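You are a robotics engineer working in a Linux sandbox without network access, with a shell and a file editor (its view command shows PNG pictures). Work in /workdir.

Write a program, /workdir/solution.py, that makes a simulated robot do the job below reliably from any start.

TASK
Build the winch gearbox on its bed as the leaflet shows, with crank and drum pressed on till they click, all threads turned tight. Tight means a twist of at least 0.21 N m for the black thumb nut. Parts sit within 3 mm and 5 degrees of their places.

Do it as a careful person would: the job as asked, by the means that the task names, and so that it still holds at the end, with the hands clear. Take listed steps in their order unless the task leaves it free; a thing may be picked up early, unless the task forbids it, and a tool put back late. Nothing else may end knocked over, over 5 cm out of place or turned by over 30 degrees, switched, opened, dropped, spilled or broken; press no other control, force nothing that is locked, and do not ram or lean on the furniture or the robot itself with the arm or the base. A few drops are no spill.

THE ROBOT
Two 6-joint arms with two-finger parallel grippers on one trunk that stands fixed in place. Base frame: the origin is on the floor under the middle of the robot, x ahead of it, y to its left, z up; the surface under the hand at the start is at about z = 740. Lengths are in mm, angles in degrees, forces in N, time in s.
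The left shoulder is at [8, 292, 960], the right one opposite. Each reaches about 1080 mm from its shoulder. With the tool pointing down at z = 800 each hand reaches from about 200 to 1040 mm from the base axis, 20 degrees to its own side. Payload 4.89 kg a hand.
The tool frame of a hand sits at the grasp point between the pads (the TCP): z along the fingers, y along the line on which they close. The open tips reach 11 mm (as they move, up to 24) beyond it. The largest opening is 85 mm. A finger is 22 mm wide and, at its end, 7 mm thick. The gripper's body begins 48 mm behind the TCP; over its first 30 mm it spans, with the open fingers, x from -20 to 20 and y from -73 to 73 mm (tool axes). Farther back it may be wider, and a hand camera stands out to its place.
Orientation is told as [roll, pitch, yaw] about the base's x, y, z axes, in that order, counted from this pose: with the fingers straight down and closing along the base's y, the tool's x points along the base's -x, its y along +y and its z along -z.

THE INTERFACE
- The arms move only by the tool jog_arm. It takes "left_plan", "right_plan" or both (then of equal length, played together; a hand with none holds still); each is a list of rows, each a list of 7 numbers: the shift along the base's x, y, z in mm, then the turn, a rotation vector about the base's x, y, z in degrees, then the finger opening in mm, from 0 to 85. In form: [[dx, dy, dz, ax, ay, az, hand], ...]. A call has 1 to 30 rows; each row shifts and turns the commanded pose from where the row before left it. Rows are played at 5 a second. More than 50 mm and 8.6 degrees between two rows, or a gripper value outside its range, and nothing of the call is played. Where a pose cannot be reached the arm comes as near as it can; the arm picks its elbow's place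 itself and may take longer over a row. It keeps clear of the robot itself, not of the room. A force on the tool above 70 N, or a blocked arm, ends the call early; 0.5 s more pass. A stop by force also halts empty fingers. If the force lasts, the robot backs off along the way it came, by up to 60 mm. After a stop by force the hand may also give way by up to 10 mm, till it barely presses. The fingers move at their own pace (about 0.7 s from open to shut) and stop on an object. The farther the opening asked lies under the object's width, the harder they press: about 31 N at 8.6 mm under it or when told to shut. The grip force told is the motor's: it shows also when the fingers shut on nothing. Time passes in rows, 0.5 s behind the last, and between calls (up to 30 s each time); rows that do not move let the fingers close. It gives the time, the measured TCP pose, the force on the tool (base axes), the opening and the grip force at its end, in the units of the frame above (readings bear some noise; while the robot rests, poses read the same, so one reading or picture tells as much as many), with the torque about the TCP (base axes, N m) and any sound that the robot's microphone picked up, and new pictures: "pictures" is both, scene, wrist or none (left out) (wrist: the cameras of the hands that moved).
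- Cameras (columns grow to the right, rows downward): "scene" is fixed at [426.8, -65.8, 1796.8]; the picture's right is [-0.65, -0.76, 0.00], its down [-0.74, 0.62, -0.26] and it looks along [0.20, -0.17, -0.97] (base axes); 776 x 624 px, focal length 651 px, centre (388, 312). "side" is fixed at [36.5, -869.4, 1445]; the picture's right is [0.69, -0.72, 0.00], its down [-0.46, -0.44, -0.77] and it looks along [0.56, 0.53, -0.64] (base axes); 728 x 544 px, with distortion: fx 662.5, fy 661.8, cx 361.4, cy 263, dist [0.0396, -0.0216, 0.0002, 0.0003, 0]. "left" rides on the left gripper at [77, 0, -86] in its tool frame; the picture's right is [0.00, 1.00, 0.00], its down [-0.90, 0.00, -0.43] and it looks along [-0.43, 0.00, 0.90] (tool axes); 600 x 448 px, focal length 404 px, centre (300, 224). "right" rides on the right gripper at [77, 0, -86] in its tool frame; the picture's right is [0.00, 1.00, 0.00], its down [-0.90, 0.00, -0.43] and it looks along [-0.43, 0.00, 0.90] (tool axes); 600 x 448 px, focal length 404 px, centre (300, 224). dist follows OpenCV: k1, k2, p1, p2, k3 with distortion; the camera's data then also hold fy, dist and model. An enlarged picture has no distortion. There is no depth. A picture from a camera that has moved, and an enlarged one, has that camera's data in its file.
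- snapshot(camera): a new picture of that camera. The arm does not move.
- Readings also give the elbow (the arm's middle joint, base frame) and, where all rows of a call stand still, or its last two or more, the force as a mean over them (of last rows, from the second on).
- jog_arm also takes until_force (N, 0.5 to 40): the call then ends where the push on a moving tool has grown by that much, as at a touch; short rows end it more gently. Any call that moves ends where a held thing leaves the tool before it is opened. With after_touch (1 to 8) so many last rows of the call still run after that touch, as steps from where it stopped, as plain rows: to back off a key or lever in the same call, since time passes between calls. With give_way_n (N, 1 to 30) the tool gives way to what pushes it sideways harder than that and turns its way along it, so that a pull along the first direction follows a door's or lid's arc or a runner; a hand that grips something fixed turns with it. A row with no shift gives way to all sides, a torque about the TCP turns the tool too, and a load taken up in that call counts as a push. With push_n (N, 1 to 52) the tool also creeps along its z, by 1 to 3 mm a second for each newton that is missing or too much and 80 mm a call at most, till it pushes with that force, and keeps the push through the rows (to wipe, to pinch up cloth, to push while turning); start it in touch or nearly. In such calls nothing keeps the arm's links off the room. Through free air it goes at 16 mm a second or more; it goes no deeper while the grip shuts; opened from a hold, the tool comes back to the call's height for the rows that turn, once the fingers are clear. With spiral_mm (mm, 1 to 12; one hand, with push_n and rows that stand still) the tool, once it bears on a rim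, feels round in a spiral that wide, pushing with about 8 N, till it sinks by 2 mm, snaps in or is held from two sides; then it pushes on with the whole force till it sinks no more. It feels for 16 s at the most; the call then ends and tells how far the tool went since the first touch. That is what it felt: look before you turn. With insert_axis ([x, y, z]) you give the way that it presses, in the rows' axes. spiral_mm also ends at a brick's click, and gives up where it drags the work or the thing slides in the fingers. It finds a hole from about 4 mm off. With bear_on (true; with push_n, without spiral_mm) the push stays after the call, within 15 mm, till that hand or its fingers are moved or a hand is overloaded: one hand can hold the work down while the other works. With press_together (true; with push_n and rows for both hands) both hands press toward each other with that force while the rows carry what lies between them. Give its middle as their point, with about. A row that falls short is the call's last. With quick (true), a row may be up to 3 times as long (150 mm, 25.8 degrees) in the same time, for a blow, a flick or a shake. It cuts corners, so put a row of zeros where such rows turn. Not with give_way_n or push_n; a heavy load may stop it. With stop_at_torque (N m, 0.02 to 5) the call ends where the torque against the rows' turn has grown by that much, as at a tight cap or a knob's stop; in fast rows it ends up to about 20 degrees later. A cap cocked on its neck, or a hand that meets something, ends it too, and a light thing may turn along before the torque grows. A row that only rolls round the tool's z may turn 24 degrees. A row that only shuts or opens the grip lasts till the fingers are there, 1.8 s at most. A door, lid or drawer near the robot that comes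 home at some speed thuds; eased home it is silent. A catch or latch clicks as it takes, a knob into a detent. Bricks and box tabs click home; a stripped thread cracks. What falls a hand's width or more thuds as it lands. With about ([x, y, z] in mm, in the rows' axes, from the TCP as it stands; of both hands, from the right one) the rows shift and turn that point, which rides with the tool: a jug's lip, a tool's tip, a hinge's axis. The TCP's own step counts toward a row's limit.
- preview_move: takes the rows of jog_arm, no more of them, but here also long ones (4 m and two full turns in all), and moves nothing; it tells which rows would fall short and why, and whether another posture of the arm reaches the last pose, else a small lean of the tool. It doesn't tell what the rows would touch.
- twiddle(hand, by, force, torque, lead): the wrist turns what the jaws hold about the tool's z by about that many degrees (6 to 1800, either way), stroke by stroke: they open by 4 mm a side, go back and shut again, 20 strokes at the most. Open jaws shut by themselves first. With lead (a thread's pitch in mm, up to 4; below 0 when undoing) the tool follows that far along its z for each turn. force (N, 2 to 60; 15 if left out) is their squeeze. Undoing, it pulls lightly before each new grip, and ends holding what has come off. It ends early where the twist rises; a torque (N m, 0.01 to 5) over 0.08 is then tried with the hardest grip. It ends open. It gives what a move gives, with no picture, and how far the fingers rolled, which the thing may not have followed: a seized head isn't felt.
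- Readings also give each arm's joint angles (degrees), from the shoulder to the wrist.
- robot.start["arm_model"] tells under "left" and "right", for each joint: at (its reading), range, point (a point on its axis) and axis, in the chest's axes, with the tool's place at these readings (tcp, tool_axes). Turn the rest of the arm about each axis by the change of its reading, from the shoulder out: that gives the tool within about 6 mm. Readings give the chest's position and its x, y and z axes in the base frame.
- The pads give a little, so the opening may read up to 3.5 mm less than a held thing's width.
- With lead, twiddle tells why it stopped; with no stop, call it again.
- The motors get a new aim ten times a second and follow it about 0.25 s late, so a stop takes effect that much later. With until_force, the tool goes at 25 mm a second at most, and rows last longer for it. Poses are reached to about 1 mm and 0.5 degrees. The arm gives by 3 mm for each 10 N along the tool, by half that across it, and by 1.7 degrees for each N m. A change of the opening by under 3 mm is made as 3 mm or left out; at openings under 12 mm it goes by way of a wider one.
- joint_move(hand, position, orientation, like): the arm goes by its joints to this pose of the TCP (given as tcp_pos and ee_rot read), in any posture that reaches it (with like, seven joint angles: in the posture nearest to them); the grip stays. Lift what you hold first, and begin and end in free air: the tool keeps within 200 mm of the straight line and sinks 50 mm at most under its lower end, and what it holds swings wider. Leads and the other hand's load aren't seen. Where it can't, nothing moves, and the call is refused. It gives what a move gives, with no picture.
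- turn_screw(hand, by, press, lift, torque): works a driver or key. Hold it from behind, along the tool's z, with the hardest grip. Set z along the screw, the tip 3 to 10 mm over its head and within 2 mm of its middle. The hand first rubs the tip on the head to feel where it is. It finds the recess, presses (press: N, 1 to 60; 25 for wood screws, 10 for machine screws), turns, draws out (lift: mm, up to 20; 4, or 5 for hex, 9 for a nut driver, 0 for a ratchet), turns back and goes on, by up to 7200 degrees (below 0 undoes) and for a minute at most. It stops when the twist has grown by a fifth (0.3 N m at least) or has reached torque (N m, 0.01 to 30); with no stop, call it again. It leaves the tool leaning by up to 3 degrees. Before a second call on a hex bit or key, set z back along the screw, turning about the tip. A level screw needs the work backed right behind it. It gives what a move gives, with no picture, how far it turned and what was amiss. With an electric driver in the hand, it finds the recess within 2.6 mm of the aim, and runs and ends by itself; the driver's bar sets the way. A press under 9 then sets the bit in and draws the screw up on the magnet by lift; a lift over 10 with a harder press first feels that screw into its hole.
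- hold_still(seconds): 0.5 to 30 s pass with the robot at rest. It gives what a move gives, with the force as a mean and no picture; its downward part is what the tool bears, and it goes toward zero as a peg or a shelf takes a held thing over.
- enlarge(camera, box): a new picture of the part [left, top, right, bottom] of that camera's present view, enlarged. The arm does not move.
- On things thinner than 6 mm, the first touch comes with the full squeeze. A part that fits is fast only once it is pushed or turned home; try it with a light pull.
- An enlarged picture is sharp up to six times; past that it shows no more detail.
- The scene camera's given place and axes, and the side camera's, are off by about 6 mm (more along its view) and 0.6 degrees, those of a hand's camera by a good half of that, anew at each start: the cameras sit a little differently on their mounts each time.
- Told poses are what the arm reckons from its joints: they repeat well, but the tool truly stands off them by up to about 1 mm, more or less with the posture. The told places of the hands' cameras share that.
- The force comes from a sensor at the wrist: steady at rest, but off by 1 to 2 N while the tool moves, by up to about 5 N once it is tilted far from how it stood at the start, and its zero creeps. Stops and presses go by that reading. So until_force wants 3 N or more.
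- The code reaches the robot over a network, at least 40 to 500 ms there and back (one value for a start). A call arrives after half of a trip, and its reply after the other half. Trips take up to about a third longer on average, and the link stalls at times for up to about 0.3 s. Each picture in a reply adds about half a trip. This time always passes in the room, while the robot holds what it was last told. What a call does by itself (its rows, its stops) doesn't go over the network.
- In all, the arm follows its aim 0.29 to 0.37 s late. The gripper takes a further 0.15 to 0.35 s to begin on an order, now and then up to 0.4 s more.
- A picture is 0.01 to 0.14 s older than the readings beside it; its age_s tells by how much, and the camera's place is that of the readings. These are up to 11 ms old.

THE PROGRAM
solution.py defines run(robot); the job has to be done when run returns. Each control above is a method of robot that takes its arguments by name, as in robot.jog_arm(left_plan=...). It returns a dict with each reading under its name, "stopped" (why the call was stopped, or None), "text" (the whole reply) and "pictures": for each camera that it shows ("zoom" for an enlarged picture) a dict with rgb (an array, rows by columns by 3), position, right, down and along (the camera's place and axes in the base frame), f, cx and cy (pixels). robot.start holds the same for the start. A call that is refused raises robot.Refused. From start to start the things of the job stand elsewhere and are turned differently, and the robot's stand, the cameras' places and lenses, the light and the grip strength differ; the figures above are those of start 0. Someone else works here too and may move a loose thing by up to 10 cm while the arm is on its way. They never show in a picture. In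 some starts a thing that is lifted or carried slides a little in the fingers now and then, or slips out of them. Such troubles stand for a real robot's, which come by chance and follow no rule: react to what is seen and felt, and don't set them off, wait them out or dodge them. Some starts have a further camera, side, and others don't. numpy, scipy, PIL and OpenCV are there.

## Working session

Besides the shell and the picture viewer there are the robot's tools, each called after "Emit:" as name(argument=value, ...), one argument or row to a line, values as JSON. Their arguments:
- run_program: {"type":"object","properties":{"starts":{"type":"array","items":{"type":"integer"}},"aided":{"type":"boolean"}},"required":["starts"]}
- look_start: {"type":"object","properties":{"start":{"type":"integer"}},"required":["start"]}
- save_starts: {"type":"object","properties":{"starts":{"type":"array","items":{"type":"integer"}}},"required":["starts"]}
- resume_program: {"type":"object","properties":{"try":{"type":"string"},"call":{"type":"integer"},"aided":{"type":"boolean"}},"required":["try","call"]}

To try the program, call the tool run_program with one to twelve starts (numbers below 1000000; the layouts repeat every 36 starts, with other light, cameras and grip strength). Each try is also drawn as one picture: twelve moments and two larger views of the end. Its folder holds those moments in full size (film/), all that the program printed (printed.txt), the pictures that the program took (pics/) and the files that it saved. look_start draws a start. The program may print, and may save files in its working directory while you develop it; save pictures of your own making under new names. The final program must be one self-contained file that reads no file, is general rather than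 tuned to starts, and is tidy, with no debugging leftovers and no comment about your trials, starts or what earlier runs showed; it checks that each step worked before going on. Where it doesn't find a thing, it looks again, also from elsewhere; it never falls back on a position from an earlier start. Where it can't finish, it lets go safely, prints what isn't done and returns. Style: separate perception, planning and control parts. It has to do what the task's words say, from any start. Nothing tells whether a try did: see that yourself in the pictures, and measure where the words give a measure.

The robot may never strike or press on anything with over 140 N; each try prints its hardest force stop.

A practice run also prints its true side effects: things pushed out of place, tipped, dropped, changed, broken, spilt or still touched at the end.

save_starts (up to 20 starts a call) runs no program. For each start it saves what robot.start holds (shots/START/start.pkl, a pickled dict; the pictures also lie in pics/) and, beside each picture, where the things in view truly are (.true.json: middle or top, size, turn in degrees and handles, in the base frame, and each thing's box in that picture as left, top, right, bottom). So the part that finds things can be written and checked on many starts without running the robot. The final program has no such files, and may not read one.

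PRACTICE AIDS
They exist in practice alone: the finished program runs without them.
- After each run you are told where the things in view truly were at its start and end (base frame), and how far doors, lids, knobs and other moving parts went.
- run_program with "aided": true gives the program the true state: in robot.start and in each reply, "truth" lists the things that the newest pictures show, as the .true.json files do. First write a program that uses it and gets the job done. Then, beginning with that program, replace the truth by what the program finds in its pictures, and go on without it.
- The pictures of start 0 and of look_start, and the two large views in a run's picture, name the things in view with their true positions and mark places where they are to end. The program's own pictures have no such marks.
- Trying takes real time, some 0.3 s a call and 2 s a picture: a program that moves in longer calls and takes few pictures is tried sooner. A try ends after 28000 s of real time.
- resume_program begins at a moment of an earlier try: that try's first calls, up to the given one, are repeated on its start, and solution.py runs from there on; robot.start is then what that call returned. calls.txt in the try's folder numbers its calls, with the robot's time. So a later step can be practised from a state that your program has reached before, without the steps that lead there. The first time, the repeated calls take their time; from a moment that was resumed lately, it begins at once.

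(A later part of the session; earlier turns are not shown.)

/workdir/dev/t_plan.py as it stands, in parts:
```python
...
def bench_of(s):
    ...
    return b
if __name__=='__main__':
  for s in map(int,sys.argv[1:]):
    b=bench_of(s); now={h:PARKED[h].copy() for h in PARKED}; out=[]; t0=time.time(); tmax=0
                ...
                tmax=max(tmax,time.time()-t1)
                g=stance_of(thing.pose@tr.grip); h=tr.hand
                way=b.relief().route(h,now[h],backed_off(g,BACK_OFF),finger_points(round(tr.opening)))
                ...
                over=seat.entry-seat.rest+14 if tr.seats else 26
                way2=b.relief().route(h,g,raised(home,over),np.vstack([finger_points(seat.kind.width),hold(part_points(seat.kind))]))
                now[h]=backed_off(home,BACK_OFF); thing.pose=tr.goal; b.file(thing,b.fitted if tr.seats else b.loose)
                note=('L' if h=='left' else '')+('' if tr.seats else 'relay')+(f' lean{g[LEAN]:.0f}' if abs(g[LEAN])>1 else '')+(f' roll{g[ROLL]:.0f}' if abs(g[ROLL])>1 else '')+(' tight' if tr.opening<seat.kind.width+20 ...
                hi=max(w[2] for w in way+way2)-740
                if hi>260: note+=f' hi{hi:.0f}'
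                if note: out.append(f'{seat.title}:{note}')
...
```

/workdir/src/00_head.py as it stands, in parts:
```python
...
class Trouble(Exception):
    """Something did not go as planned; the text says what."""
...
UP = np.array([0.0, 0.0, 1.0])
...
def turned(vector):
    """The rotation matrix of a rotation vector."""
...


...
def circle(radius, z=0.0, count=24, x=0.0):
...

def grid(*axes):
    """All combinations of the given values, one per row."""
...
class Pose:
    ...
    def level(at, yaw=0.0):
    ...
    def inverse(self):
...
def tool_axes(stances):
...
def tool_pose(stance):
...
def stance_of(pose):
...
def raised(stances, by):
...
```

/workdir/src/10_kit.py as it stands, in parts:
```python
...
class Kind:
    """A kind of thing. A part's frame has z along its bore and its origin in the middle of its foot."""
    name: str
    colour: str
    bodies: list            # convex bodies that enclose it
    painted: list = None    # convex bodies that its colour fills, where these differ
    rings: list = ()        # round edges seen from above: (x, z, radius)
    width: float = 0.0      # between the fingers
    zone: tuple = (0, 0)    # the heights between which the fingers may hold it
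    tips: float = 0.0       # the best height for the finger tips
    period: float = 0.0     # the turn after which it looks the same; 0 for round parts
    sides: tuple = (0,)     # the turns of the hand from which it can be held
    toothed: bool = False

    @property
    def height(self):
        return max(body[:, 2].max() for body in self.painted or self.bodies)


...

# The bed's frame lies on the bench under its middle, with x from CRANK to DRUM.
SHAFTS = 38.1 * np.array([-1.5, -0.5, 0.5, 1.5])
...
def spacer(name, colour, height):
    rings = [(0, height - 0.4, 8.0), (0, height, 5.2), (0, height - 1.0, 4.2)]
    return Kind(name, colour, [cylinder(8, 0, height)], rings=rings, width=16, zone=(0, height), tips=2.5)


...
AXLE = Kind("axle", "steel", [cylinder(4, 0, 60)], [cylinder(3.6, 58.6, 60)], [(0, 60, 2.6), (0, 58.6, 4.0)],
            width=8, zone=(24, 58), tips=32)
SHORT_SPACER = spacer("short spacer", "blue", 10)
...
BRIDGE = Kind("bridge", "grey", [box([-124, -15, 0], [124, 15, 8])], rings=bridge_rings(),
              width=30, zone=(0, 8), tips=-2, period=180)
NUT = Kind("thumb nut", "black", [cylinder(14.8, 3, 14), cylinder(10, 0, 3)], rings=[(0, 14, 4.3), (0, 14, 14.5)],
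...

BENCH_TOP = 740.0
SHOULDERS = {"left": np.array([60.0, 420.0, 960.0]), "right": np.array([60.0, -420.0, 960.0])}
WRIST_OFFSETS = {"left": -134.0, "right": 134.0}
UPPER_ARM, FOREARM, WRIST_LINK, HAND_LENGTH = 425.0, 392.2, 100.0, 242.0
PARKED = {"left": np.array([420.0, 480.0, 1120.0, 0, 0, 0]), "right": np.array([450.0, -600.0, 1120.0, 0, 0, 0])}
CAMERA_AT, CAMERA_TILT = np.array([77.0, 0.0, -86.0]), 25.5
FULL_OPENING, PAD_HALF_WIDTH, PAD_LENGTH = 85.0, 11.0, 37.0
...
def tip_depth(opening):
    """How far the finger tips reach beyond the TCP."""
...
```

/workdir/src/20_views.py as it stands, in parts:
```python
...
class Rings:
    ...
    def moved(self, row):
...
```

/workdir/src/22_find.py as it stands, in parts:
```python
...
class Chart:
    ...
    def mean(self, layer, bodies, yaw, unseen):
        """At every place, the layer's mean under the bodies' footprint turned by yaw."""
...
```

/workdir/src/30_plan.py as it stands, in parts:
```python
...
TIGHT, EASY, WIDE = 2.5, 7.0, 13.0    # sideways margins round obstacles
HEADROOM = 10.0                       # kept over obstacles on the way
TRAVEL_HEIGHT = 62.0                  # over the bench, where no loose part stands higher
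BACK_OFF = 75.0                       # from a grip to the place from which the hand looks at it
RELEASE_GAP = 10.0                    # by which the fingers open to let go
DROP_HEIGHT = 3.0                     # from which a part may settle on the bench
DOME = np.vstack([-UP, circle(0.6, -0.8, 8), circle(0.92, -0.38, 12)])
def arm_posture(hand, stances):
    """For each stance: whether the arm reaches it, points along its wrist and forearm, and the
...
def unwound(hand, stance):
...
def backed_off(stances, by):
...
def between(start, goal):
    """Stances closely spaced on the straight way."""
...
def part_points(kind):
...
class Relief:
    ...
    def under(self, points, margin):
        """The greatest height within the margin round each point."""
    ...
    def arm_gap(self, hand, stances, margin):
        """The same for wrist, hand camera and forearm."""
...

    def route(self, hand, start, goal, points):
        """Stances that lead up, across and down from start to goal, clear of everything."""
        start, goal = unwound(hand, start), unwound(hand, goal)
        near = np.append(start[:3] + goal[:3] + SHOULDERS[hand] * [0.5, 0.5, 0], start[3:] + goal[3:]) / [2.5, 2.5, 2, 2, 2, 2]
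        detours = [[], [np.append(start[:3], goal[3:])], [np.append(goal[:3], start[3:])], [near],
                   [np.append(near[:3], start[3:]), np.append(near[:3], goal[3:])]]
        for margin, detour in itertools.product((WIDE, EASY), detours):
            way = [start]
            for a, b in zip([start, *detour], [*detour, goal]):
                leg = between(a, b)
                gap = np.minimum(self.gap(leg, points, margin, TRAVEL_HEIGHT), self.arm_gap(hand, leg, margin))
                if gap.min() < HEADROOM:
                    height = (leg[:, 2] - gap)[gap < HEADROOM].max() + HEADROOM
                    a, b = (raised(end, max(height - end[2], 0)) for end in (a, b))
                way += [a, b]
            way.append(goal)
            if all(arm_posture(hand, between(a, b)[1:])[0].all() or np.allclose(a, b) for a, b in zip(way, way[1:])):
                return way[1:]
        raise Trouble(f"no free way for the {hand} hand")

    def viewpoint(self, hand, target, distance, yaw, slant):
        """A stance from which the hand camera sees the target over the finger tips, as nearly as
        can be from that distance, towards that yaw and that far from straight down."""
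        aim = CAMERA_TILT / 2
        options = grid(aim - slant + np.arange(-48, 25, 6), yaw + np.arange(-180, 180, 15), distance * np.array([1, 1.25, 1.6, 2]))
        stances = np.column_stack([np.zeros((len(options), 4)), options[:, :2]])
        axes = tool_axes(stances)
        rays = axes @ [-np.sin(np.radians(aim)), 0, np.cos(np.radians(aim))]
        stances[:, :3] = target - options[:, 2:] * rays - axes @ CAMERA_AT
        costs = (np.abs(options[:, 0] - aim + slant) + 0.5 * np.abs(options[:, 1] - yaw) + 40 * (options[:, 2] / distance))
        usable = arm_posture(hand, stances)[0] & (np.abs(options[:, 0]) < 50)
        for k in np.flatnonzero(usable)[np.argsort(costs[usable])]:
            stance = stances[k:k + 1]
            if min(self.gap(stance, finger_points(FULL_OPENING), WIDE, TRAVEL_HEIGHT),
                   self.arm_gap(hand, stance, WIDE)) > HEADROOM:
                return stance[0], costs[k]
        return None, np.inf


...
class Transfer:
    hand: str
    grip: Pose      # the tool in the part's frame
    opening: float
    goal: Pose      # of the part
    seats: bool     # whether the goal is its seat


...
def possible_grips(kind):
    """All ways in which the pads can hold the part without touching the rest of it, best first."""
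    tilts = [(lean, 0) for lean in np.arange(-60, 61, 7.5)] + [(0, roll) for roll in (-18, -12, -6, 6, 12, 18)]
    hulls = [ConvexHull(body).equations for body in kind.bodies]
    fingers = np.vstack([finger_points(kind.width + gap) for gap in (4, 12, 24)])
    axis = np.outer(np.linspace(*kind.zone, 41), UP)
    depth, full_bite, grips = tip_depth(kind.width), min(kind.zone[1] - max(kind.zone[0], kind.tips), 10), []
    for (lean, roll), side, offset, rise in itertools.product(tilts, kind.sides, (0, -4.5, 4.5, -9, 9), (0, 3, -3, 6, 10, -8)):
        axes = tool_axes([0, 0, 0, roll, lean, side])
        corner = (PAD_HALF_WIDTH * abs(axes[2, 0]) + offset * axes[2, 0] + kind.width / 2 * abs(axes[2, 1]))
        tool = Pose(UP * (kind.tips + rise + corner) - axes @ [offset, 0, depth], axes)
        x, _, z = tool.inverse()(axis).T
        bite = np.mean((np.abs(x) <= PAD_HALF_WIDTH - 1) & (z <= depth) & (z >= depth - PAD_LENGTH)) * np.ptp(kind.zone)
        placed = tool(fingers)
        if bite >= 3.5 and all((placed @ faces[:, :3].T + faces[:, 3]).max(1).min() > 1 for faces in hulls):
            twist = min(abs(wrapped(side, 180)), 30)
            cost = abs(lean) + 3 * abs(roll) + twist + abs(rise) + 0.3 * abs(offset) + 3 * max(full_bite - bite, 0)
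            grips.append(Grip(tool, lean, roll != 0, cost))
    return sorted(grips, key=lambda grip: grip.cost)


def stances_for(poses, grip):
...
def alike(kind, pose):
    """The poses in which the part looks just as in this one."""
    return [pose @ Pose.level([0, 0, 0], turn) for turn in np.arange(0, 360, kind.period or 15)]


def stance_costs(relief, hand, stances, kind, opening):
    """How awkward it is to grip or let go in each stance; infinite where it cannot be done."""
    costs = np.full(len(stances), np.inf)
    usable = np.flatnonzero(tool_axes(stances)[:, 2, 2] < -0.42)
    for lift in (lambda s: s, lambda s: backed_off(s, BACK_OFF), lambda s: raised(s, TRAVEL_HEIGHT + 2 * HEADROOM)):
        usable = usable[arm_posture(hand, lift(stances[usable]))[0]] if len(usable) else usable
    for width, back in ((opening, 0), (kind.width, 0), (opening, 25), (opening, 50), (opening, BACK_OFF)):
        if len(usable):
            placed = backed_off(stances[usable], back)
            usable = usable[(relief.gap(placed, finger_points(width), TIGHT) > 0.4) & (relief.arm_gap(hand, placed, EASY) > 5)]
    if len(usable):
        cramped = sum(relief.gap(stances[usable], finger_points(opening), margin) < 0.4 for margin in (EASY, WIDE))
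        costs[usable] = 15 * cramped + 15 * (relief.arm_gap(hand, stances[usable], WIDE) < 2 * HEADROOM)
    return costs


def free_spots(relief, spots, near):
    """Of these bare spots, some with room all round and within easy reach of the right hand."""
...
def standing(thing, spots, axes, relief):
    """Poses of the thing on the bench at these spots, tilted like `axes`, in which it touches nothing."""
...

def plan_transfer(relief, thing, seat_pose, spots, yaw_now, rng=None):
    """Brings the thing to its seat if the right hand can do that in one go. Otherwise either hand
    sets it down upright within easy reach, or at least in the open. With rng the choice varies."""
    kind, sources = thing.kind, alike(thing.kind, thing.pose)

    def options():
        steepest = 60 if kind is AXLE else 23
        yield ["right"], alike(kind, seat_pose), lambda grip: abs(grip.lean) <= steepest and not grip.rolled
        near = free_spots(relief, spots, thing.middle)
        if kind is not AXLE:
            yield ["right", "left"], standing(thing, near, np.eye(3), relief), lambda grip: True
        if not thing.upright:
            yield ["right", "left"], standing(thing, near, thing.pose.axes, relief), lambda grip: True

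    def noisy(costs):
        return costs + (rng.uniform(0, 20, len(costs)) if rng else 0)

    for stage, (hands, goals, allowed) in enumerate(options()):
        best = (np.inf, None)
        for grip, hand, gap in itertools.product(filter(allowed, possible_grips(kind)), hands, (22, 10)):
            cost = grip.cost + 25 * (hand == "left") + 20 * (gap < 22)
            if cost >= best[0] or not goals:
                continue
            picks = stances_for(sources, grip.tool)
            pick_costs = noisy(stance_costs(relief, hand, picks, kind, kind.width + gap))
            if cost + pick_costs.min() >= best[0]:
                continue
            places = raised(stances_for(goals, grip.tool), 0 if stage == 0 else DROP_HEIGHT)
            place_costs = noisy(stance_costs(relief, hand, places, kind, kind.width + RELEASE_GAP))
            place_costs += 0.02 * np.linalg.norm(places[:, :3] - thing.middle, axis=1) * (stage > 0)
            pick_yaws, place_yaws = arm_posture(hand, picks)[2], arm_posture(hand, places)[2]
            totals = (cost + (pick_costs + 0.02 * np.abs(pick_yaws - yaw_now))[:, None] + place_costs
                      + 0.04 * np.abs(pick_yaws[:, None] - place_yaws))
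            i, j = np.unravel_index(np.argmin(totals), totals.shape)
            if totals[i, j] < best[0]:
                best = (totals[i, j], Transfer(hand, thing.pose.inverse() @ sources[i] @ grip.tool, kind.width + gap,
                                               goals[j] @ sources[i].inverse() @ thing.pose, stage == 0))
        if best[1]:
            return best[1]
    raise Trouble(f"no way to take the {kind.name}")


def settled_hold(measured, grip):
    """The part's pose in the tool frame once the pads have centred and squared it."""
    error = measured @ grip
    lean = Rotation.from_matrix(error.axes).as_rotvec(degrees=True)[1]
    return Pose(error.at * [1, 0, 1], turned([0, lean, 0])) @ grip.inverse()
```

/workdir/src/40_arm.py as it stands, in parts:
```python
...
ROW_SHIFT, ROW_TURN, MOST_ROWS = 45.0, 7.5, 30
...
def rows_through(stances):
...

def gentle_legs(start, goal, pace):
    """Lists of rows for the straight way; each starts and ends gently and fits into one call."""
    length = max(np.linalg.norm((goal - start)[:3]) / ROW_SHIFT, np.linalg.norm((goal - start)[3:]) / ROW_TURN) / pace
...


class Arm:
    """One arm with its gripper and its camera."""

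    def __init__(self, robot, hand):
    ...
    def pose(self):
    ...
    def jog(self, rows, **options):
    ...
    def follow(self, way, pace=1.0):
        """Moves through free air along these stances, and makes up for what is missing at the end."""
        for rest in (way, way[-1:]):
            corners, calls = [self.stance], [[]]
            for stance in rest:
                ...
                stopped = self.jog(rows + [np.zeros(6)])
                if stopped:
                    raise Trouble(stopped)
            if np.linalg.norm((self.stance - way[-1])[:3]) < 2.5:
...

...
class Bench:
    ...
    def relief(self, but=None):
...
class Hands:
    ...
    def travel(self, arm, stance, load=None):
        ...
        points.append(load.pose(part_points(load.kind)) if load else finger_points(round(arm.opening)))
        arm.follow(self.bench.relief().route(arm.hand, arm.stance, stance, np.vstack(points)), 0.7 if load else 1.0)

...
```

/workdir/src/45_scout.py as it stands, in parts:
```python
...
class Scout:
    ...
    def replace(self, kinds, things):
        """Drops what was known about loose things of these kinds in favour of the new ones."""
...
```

View /workdir/dev/t.png

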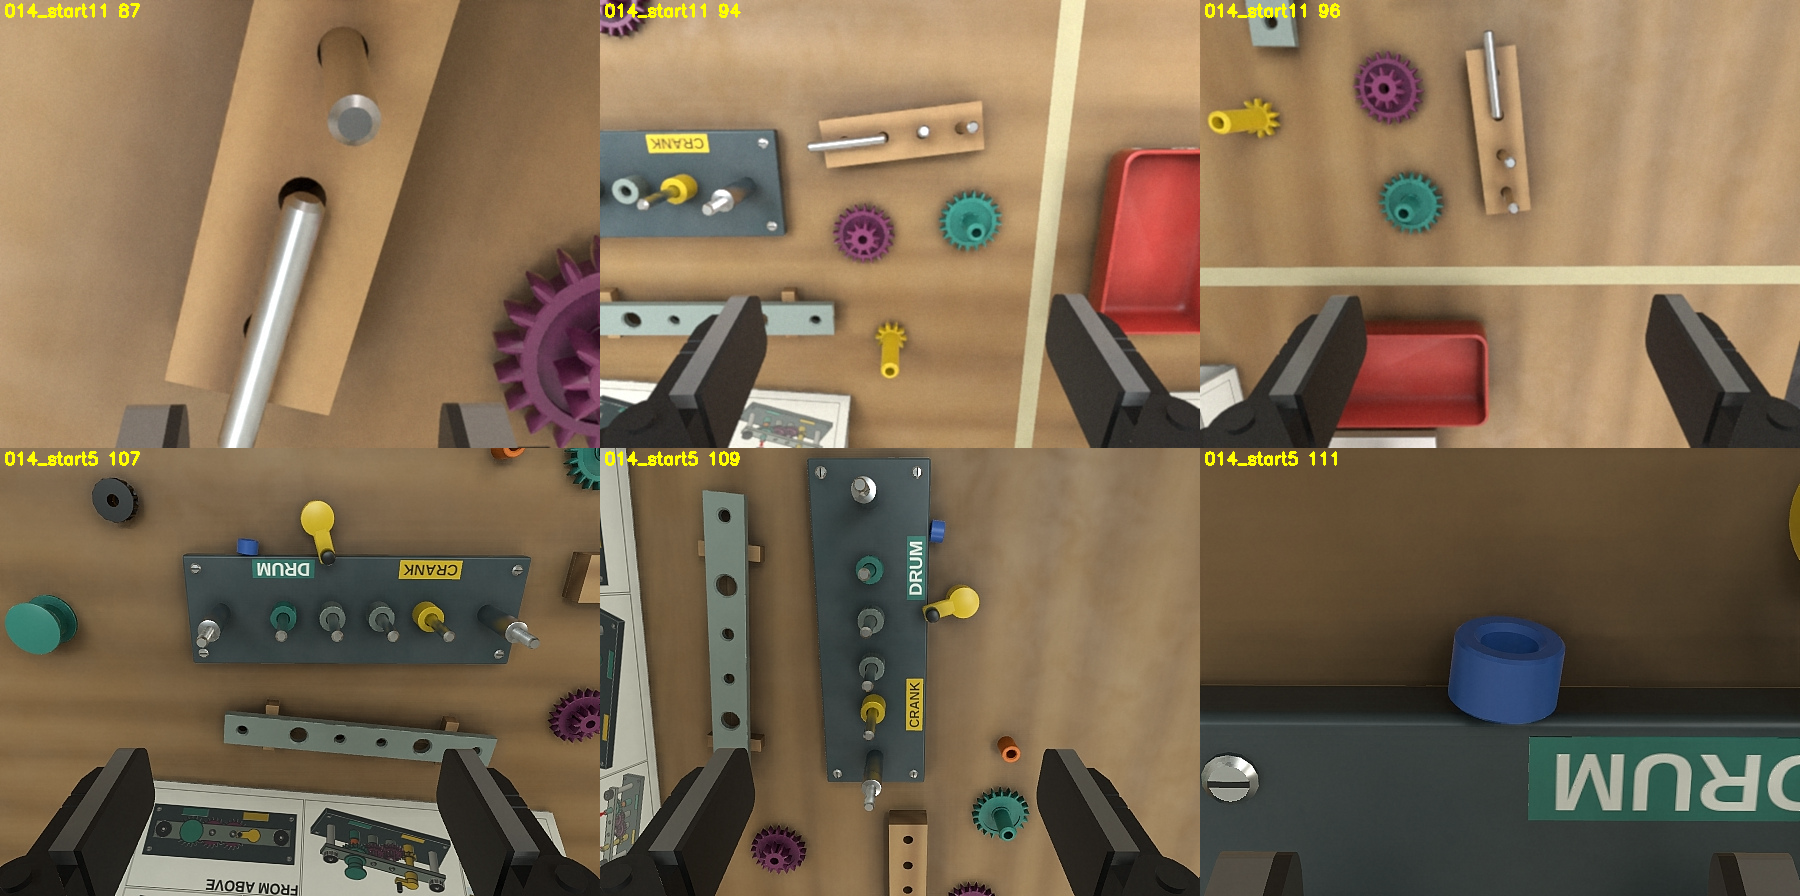

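```bash
cd /workdir && cp -r src /tmp/src_014 && python3 - <<'E'
s=open('src/30_plan.py').read()
s=s.replace("""TRAVEL_HEIGHT = 62.0                  # over the bench, where no loose part stands higher
""","""TRAVEL_HEIGHT = 62.0                  # over the bench, where no loose part stands higher
CARRY_HEIGHT = 8.0                    # the same for a held part, which should not have far to fall
CLIMB = 0.8                           # the slope on which a way rises to an obstacle
""")
old=s[s.index("    def route(self, hand, start, goal, points):"):s.index("    def viewpoint(self")]
new='''    def open_tracks(self, start, goal, area):
        """Pairs of turning points for ways that keep within the area and pass over few things, best first."""
        def cost(a, b):
            points = a[..., None, :] + np.linspace(0, 1, 40)[:, None] * (b - a)[..., None, :]
            risky = sum(self.under(points, margin) > self.table + 1 for margin in (WIDE, 2 * WIDE, 3 * WIDE))
            outside = ((points < area[0]) | (points > area[1]))[..., :2].any(-1)
            return np.linalg.norm(b - a, axis=-1) * (1 + (2 * risky + 6 * outside).mean(-1))

        start, goal = start[:3], np.append(goal[:2], start[2])
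        firsts = np.vstack([start, grid(*(np.arange(a, b, 35) for a, b in zip(area[0][:2], area[1][:2])), start[2:])])
        seconds = np.vstack([goal, goal + circle(100, count=16)])
        totals = cost(start, firsts)[:, None] + cost(firsts[:, None], seconds) + cost(seconds, goal)
        return [(firsts[k // len(seconds)], seconds[k % len(seconds)]) for k in np.argsort(totals, axis=None)[:60:3]]

    def route(self, hand, start, goal, points, area=None):
        """Stances that lead from start to goal clear of everything. For a held part give the area:
        it then goes low and over bare bench as far as it can."""
        start, goal = unwound(hand, start), unwound(hand, goal)
        near = np.append(start[:3] + goal[:3] + SHOULDERS[hand] * [0.5, 0.5, 0], start[3:] + goal[3:]) / [2.5, 2.5, 2, 2, 2, 2]
        detours = [[], [np.append(start[:3], goal[3:])], [np.append(goal[:3], start[3:])], [near],
                   [np.append(near[:3], start[3:]), np.append(near[:3], goal[3:])]]
        if area is not None:
            low = np.array([*goal[:2], min(start[2], goal[2]), *goal[3:]])
            detours = [[np.append(first, start[3:]), np.append(second, goal[3:]), low]
                       for first, second in self.open_tracks(start, goal, area)] + detours
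        for margin, detour in itertools.product((WIDE, EASY), detours):
            corners = [start, *detour] + ([] if len(detour) == 3 else [goal])
            track = np.vstack([between(a, b) for a, b in zip(corners, corners[1:])])
            gap = np.minimum(self.gap(track, points, margin, TRAVEL_HEIGHT if area is None else CARRY_HEIGHT),
                             self.arm_gap(hand, track, margin))
            run = np.append(0, np.cumsum(np.linalg.norm(np.diff(track, axis=0) * [1, 1, 0, 2, 2, 2], axis=1)))
            ramps = track[:, 2] - gap + HEADROOM - CLIMB * np.maximum(np.abs(run[:, None] - run) - 12, 0)
            track[:, 2] = np.maximum(track[:, 2], ramps.max(1))
            if arm_posture(hand, track[np.abs(track - start).max(1) > 3])[0].all():
                return [*track, goal]
        raise Trouble(f"no free way for the {hand} hand")

'''
s=s.replace(old,new)
old=s[s.index("    axis = np.outer(np.linspace(*kind.zone, 41), UP)"):s.index("        placed = tool(fingers)")]
new='''    flanks = grid([0], [-kind.width / 2, kind.width / 2], np.linspace(*kind.zone, 41)).reshape(2, -1, 3)
    depth, full_bite, grips = tip_depth(kind.width), min(kind.zone[1] - max(kind.zone[0], kind.tips), 10), []
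    for (lean, roll), side, offset, rise in itertools.product(tilts, kind.sides, (0, -4.5, 4.5, -9, 9), (0, 3, -3, 6, 10, -7)):
        axes = tool_axes([0, 0, 0, roll, lean, side])
        corner = (PAD_HALF_WIDTH * abs(axes[2, 0]) + offset * axes[2, 0] + kind.width / 2 * abs(axes[2, 1]))
        tool = Pose(UP * (kind.tips + rise + corner) - axes @ [offset, 0, depth], axes)
        x, _, z = np.moveaxis(tool.inverse()(flanks @ turned(UP * side).T), -1, 0)
        covered = (np.abs(x) <= PAD_HALF_WIDTH - 1) & (z <= depth) & (z >= depth - PAD_LENGTH)
        bite = covered.mean(1).min() * np.ptp(kind.zone)
'''
s=s.replace(old,new)
s=s.replace("if bite >= 3.5 and all(","if bite >= (7.5 if roll else 3.5) and all(")
s=s.replace('''def stance_costs(relief, hand, stances, kind, opening):
    """How awkward it is to grip or let go in each stance; infinite where it cannot be done."""''','''def stance_costs(relief, hand, stances, kind, opening, lift):
    """How awkward it is to grip or let go in each stance, with room for that lift; infinite where
    it cannot be done."""''')
s=s.replace('''    for lift in (lambda s: s, lambda s: backed_off(s, BACK_OFF), lambda s: raised(s, TRAVEL_HEIGHT + 2 * HEADROOM)):
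        usable = usable[arm_posture(hand, lift(stances[usable]))[0]] if len(usable) else usable
''','''    for moved in (stances, backed_off(stances, BACK_OFF), raised(stances, lift)):
        usable = usable[arm_posture(hand, moved[usable])[0]] if len(usable) else usable
''')
s=s.replace('''    return [pose @ Pose.level([0, 0, 0], turn) for turn in np.arange(0, 360, kind.period or 15)]''','''    ends = [pose] + [flipped(kind, pose)] * bool(kind.reversible and pose.axes[2, 2] < 0.7)
    return [end @ Pose.level([0, 0, 0], turn) for end in ends for turn in np.arange(0, 360, kind.period or 15)]''')
old=s[s.index("def plan_transfer("):s.index("def settled_hold(")]
new='''def plan_transfer(relief, thing, seat_pose, spots, yaw_now, rng=None):
    """Brings the thing to its seat if the right hand can do that in one go. Otherwise either hand
    sets it down upright within easy reach, or at least in the open. With rng the choice varies."""
    kind, sources = thing.kind, alike(thing.kind, thing.pose)

    def options():
        if thing.upright or kind is AXLE:
            yield True, alike(kind, seat_pose), 60 if kind is AXLE else 23
        near = free_spots(relief, spots, thing.middle)
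        if kind is not AXLE:
            yield False, standing(thing, near, np.eye(3), relief), 60
        if not thing.upright:
            yield False, standing(thing, near, thing.pose.axes, relief), 60

    def noisy(costs):
        return costs + (rng.uniform(0, 20, len(costs)) if rng else 0)

    for seats, goals, steepest in options():
        best = (np.inf, None)
        for grip, hand, gap in itertools.product(possible_grips(kind), ["right"] + ["left"] * (not seats), (22, 10)):
            cost = grip.cost + 25 * (hand == "left") + 20 * (gap < 22)
            if cost >= best[0] or not goals or abs(grip.lean) > steepest or (seats and grip.rolled and kind is not BRIDGE):
                continue
            picks = stances_for(sources, grip.tool)
            pick_costs = noisy(stance_costs(relief, hand, picks, kind, kind.width + gap, 70 if kind is AXLE else 45))
            if cost + pick_costs.min() >= best[0]:
                continue
            places = raised(stances_for(goals, grip.tool), 0 if seats else DROP_HEIGHT)
            place_costs = noisy(stance_costs(relief, hand, places, kind, kind.width + RELEASE_GAP, 70))
            place_costs += 0.02 * np.linalg.norm(places[:, :3] - thing.middle, axis=1) * (not seats)
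            pick_yaws, place_yaws = arm_posture(hand, picks)[2], arm_posture(hand, places)[2]
            totals = (cost + (pick_costs + 0.02 * np.abs(pick_yaws - yaw_now))[:, None] + place_costs
                      + 0.04 * np.abs(pick_yaws[:, None] - place_yaws))
            i, j = np.unravel_index(np.argmin(totals), totals.shape)
            if totals[i, j] < best[0]:
                best = (totals[i, j], Transfer(hand, sources[i], grip.tool, kind.width + gap, goals[j], seats))
        if best[1]:
            return best[1]
    raise Trouble(f"no way to take the {kind.name}")


'''
s=s.replace(old,new)
s=s.replace('''    hand: str
    grip: Pose      # the tool in the part's frame
''','''    hand: str
    source: Pose    # of the part
    grip: Pose      # the tool in the part's frame
''')
open('src/30_plan.py','w').write(s)

s=open('src/10_kit.py').read()
s=s.replace('''    toothed: bool = False
''','''    toothed: bool = False
    reversible: bool = False    # whether it may go in upside down
''')
s=s.replace('''# The bed's frame lies on the bench''','''def flipped(kind, pose):
    """The pose of the part turned upside down in its place."""
    return pose @ Pose(UP * kind.height, turned([180, 0, 0]))


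# The bed's frame lies on the bench''')
s=s.replace("rings=rings, width=16, zone=(0, height), tips=2.5)","rings=rings, width=16, zone=(0, height), tips=2.5,\n                reversible=True)")
s=s.replace("width=8, zone=(24, 58), tips=32)","width=8, zone=(24, 58), tips=32, reversible=True)")
s=s.replace("width=30, zone=(0, 8), tips=-2, period=180)","width=30, zone=(0, 8), tips=-2, period=180, reversible=True)")
open('src/10_kit.py','w').write(s)

s=open('src/40_arm.py').read()
old=s[s.index("def gentle_legs("):s.index("class Arm:")]
new='''def rows_along(way, pace):
    """Rows for the way through these stances, slowing down at its ends and at sharp corners."""
    corners = [way[0]]
    for stance in way[1:]:
        if np.abs(stance - corners[-1]).max() > 0.2:
            corners.append(stance)
    steps = np.diff(corners, axis=0) / np.repeat([ROW_SHIFT, ROW_TURN], 3) / pace
    lengths = np.linalg.norm(steps, axis=1)
    marks = np.append(0, np.cumsum(lengths))
    bends = np.linalg.norm(np.diff(steps / lengths[:, None], axis=0), axis=1)
    halts, stops = [0, *marks[1:-1][bends > 0.72], marks[-1]], [0]
    for a, b in zip(halts, halts[1:]):
        count = int(np.ceil(b - a)) + 2
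        shares = np.minimum(np.minimum(np.arange(1, count + 1), np.arange(count, 0, -1)), 3)
        stops += list(a + (b - a) * np.cumsum(shares) / shares.sum())
    return rows_through(np.column_stack([np.interp(stops, marks, values) for values in np.transpose(corners)]))


'''
s=s.replace(old,new)
old=s[s.index("            corners, calls = [self.stance], [[]]"):s.index("                if stopped:\n                    raise Trouble(stopped)")]
new='''            rows = rows_along([self.stance, *rest], pace)
            for part in np.array_split(rows, len(rows) // MOST_ROWS + 1):
                stopped = self.jog([*part, np.zeros(6)])
'''
s=s.replace(old,new)
s=s.replace('''        arm.follow(self.bench.relief().route(arm.hand, arm.stance, stance, np.vstack(points)), 0.7 if load else 1.0)''','''        area = self.bench.bed.at + CARRY_AREA if load else None
        arm.follow(self.bench.relief().route(arm.hand, arm.stance, stance, np.vstack(points), area), 0.55 if load else 1.0)''')
open('src/40_arm.py','w').write(s)
s=open('src/10_kit.py').read()
s=s.replace('''BENCH_TOP = 740.0
''','''BENCH_TOP = 740.0
# Opposite corners, from the bed: of the bench, and of the builder's own part of it less a safe border.
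BENCH_AREA = np.array([[-330.0, -1000.0, 0.0], [430.0, 900.0, 0.0]])
CARRY_AREA = np.array([[-240.0, -480.0, 0.0], [330.0, 350.0, 0.0]])
''')
open('src/10_kit.py','w').write(s)
E
cd dev && python3 - <<'E'
s=open('t_plan.py').read()
s=s.replace("g=stance_of(thing.pose@tr.grip)","g=stance_of(tr.source@tr.grip)")
s=s.replace("hold(part_points(seat.kind))]))","hold(part_points(seat.kind))]),b.bed.at+CARRY_AREA); tmax=max(tmax,time.time()-t1); WAYS.append((s,seat,[g]+way2,tr)); rows=np.array(rows_along([unwound(h,g)]+way2,.55)); r1=np.array(rows_along([now[h]]+way,1)); assert np.linalg.norm(r1[:,:3],axis=1).max()<50 and np.linalg.norm(r1[:,3:],axis=1).max()<8.6")
s=s.replace("+(f' way{len(way)}/{len(way2)}' if max(len(way),len(way2))>3 else '')","+(f' rows{len(rows)}' if len(rows)>58 else '')")
s=s.replace("hi=max(w[2] for w in way+way2)-740","hi=max(w[2] for w in way2)-740").replace("if hi>260","if hi>170")
s=s.replace("if __name__","WAYS=[]\nif __name__")
s+='''
    if len(sys.argv)<6:
        rel=bench_of(s).relief(); im=cv2.cvtColor(np.uint8(np.clip((rel.heights-740)*2+40*(rel.heights>741),0,255)),cv2.COLOR_GRAY2RGB); im=cv2.resize(im,None,fx=2,fy=2,interpolation=0)
        for s2,seat,way,tr in WAYS:
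            if s2==s:
                for a,c in zip(way,way[1:]):
                    z=(tool_pose(c)@tr.grip.inverse()).at[2]-740
                    cv2.line(im,(int(a[1]+1200),int(a[0])),(int(c[1]+1200),int(c[0])),(int(min(z*3,255)),int(max(255-z*3,0)),0),2)
        x,y=b.bed.at[:2].astype(int); cv2.imwrite(f'/tmp/way{s}.png',im[x-330:x+330,y+1200-500:y+1200+450,::-1])
'''
open('t_plan.py','w').write(s)
E
python3 t_plan.py 0 5 14 26 && python3 -c "
import cv2,numpy as np
I=[cv2.imread(f'/tmp/way{s}.png') for s in (0,5,14,26)]
cv2.imwrite('/workdir/dev/t.png',np.vstack([np.hstack(I[:2]),np.hstack(I[2:])]))"
```

```text
0 [ 632. -350.] 11s max 2.6 []
5 [ 882. -250.] 7s max 1.3 ['crank pinion: lean8', 'second double gear: lean22', 'bridge:relay lean45', 'thumb nut 2: lean-7']
14 [ 832. -250.] 11s max 2.8 ['short spacer: lean-7', 'long spacer:relay lean-30', 'second double gear: lean-15', 'drum gear:Lrelay lean-22']
26 [ 732. -250.] 9s max 2.8 ['drum gear: lean22', 'crank:relay lean30', 'crank: rows61']
```

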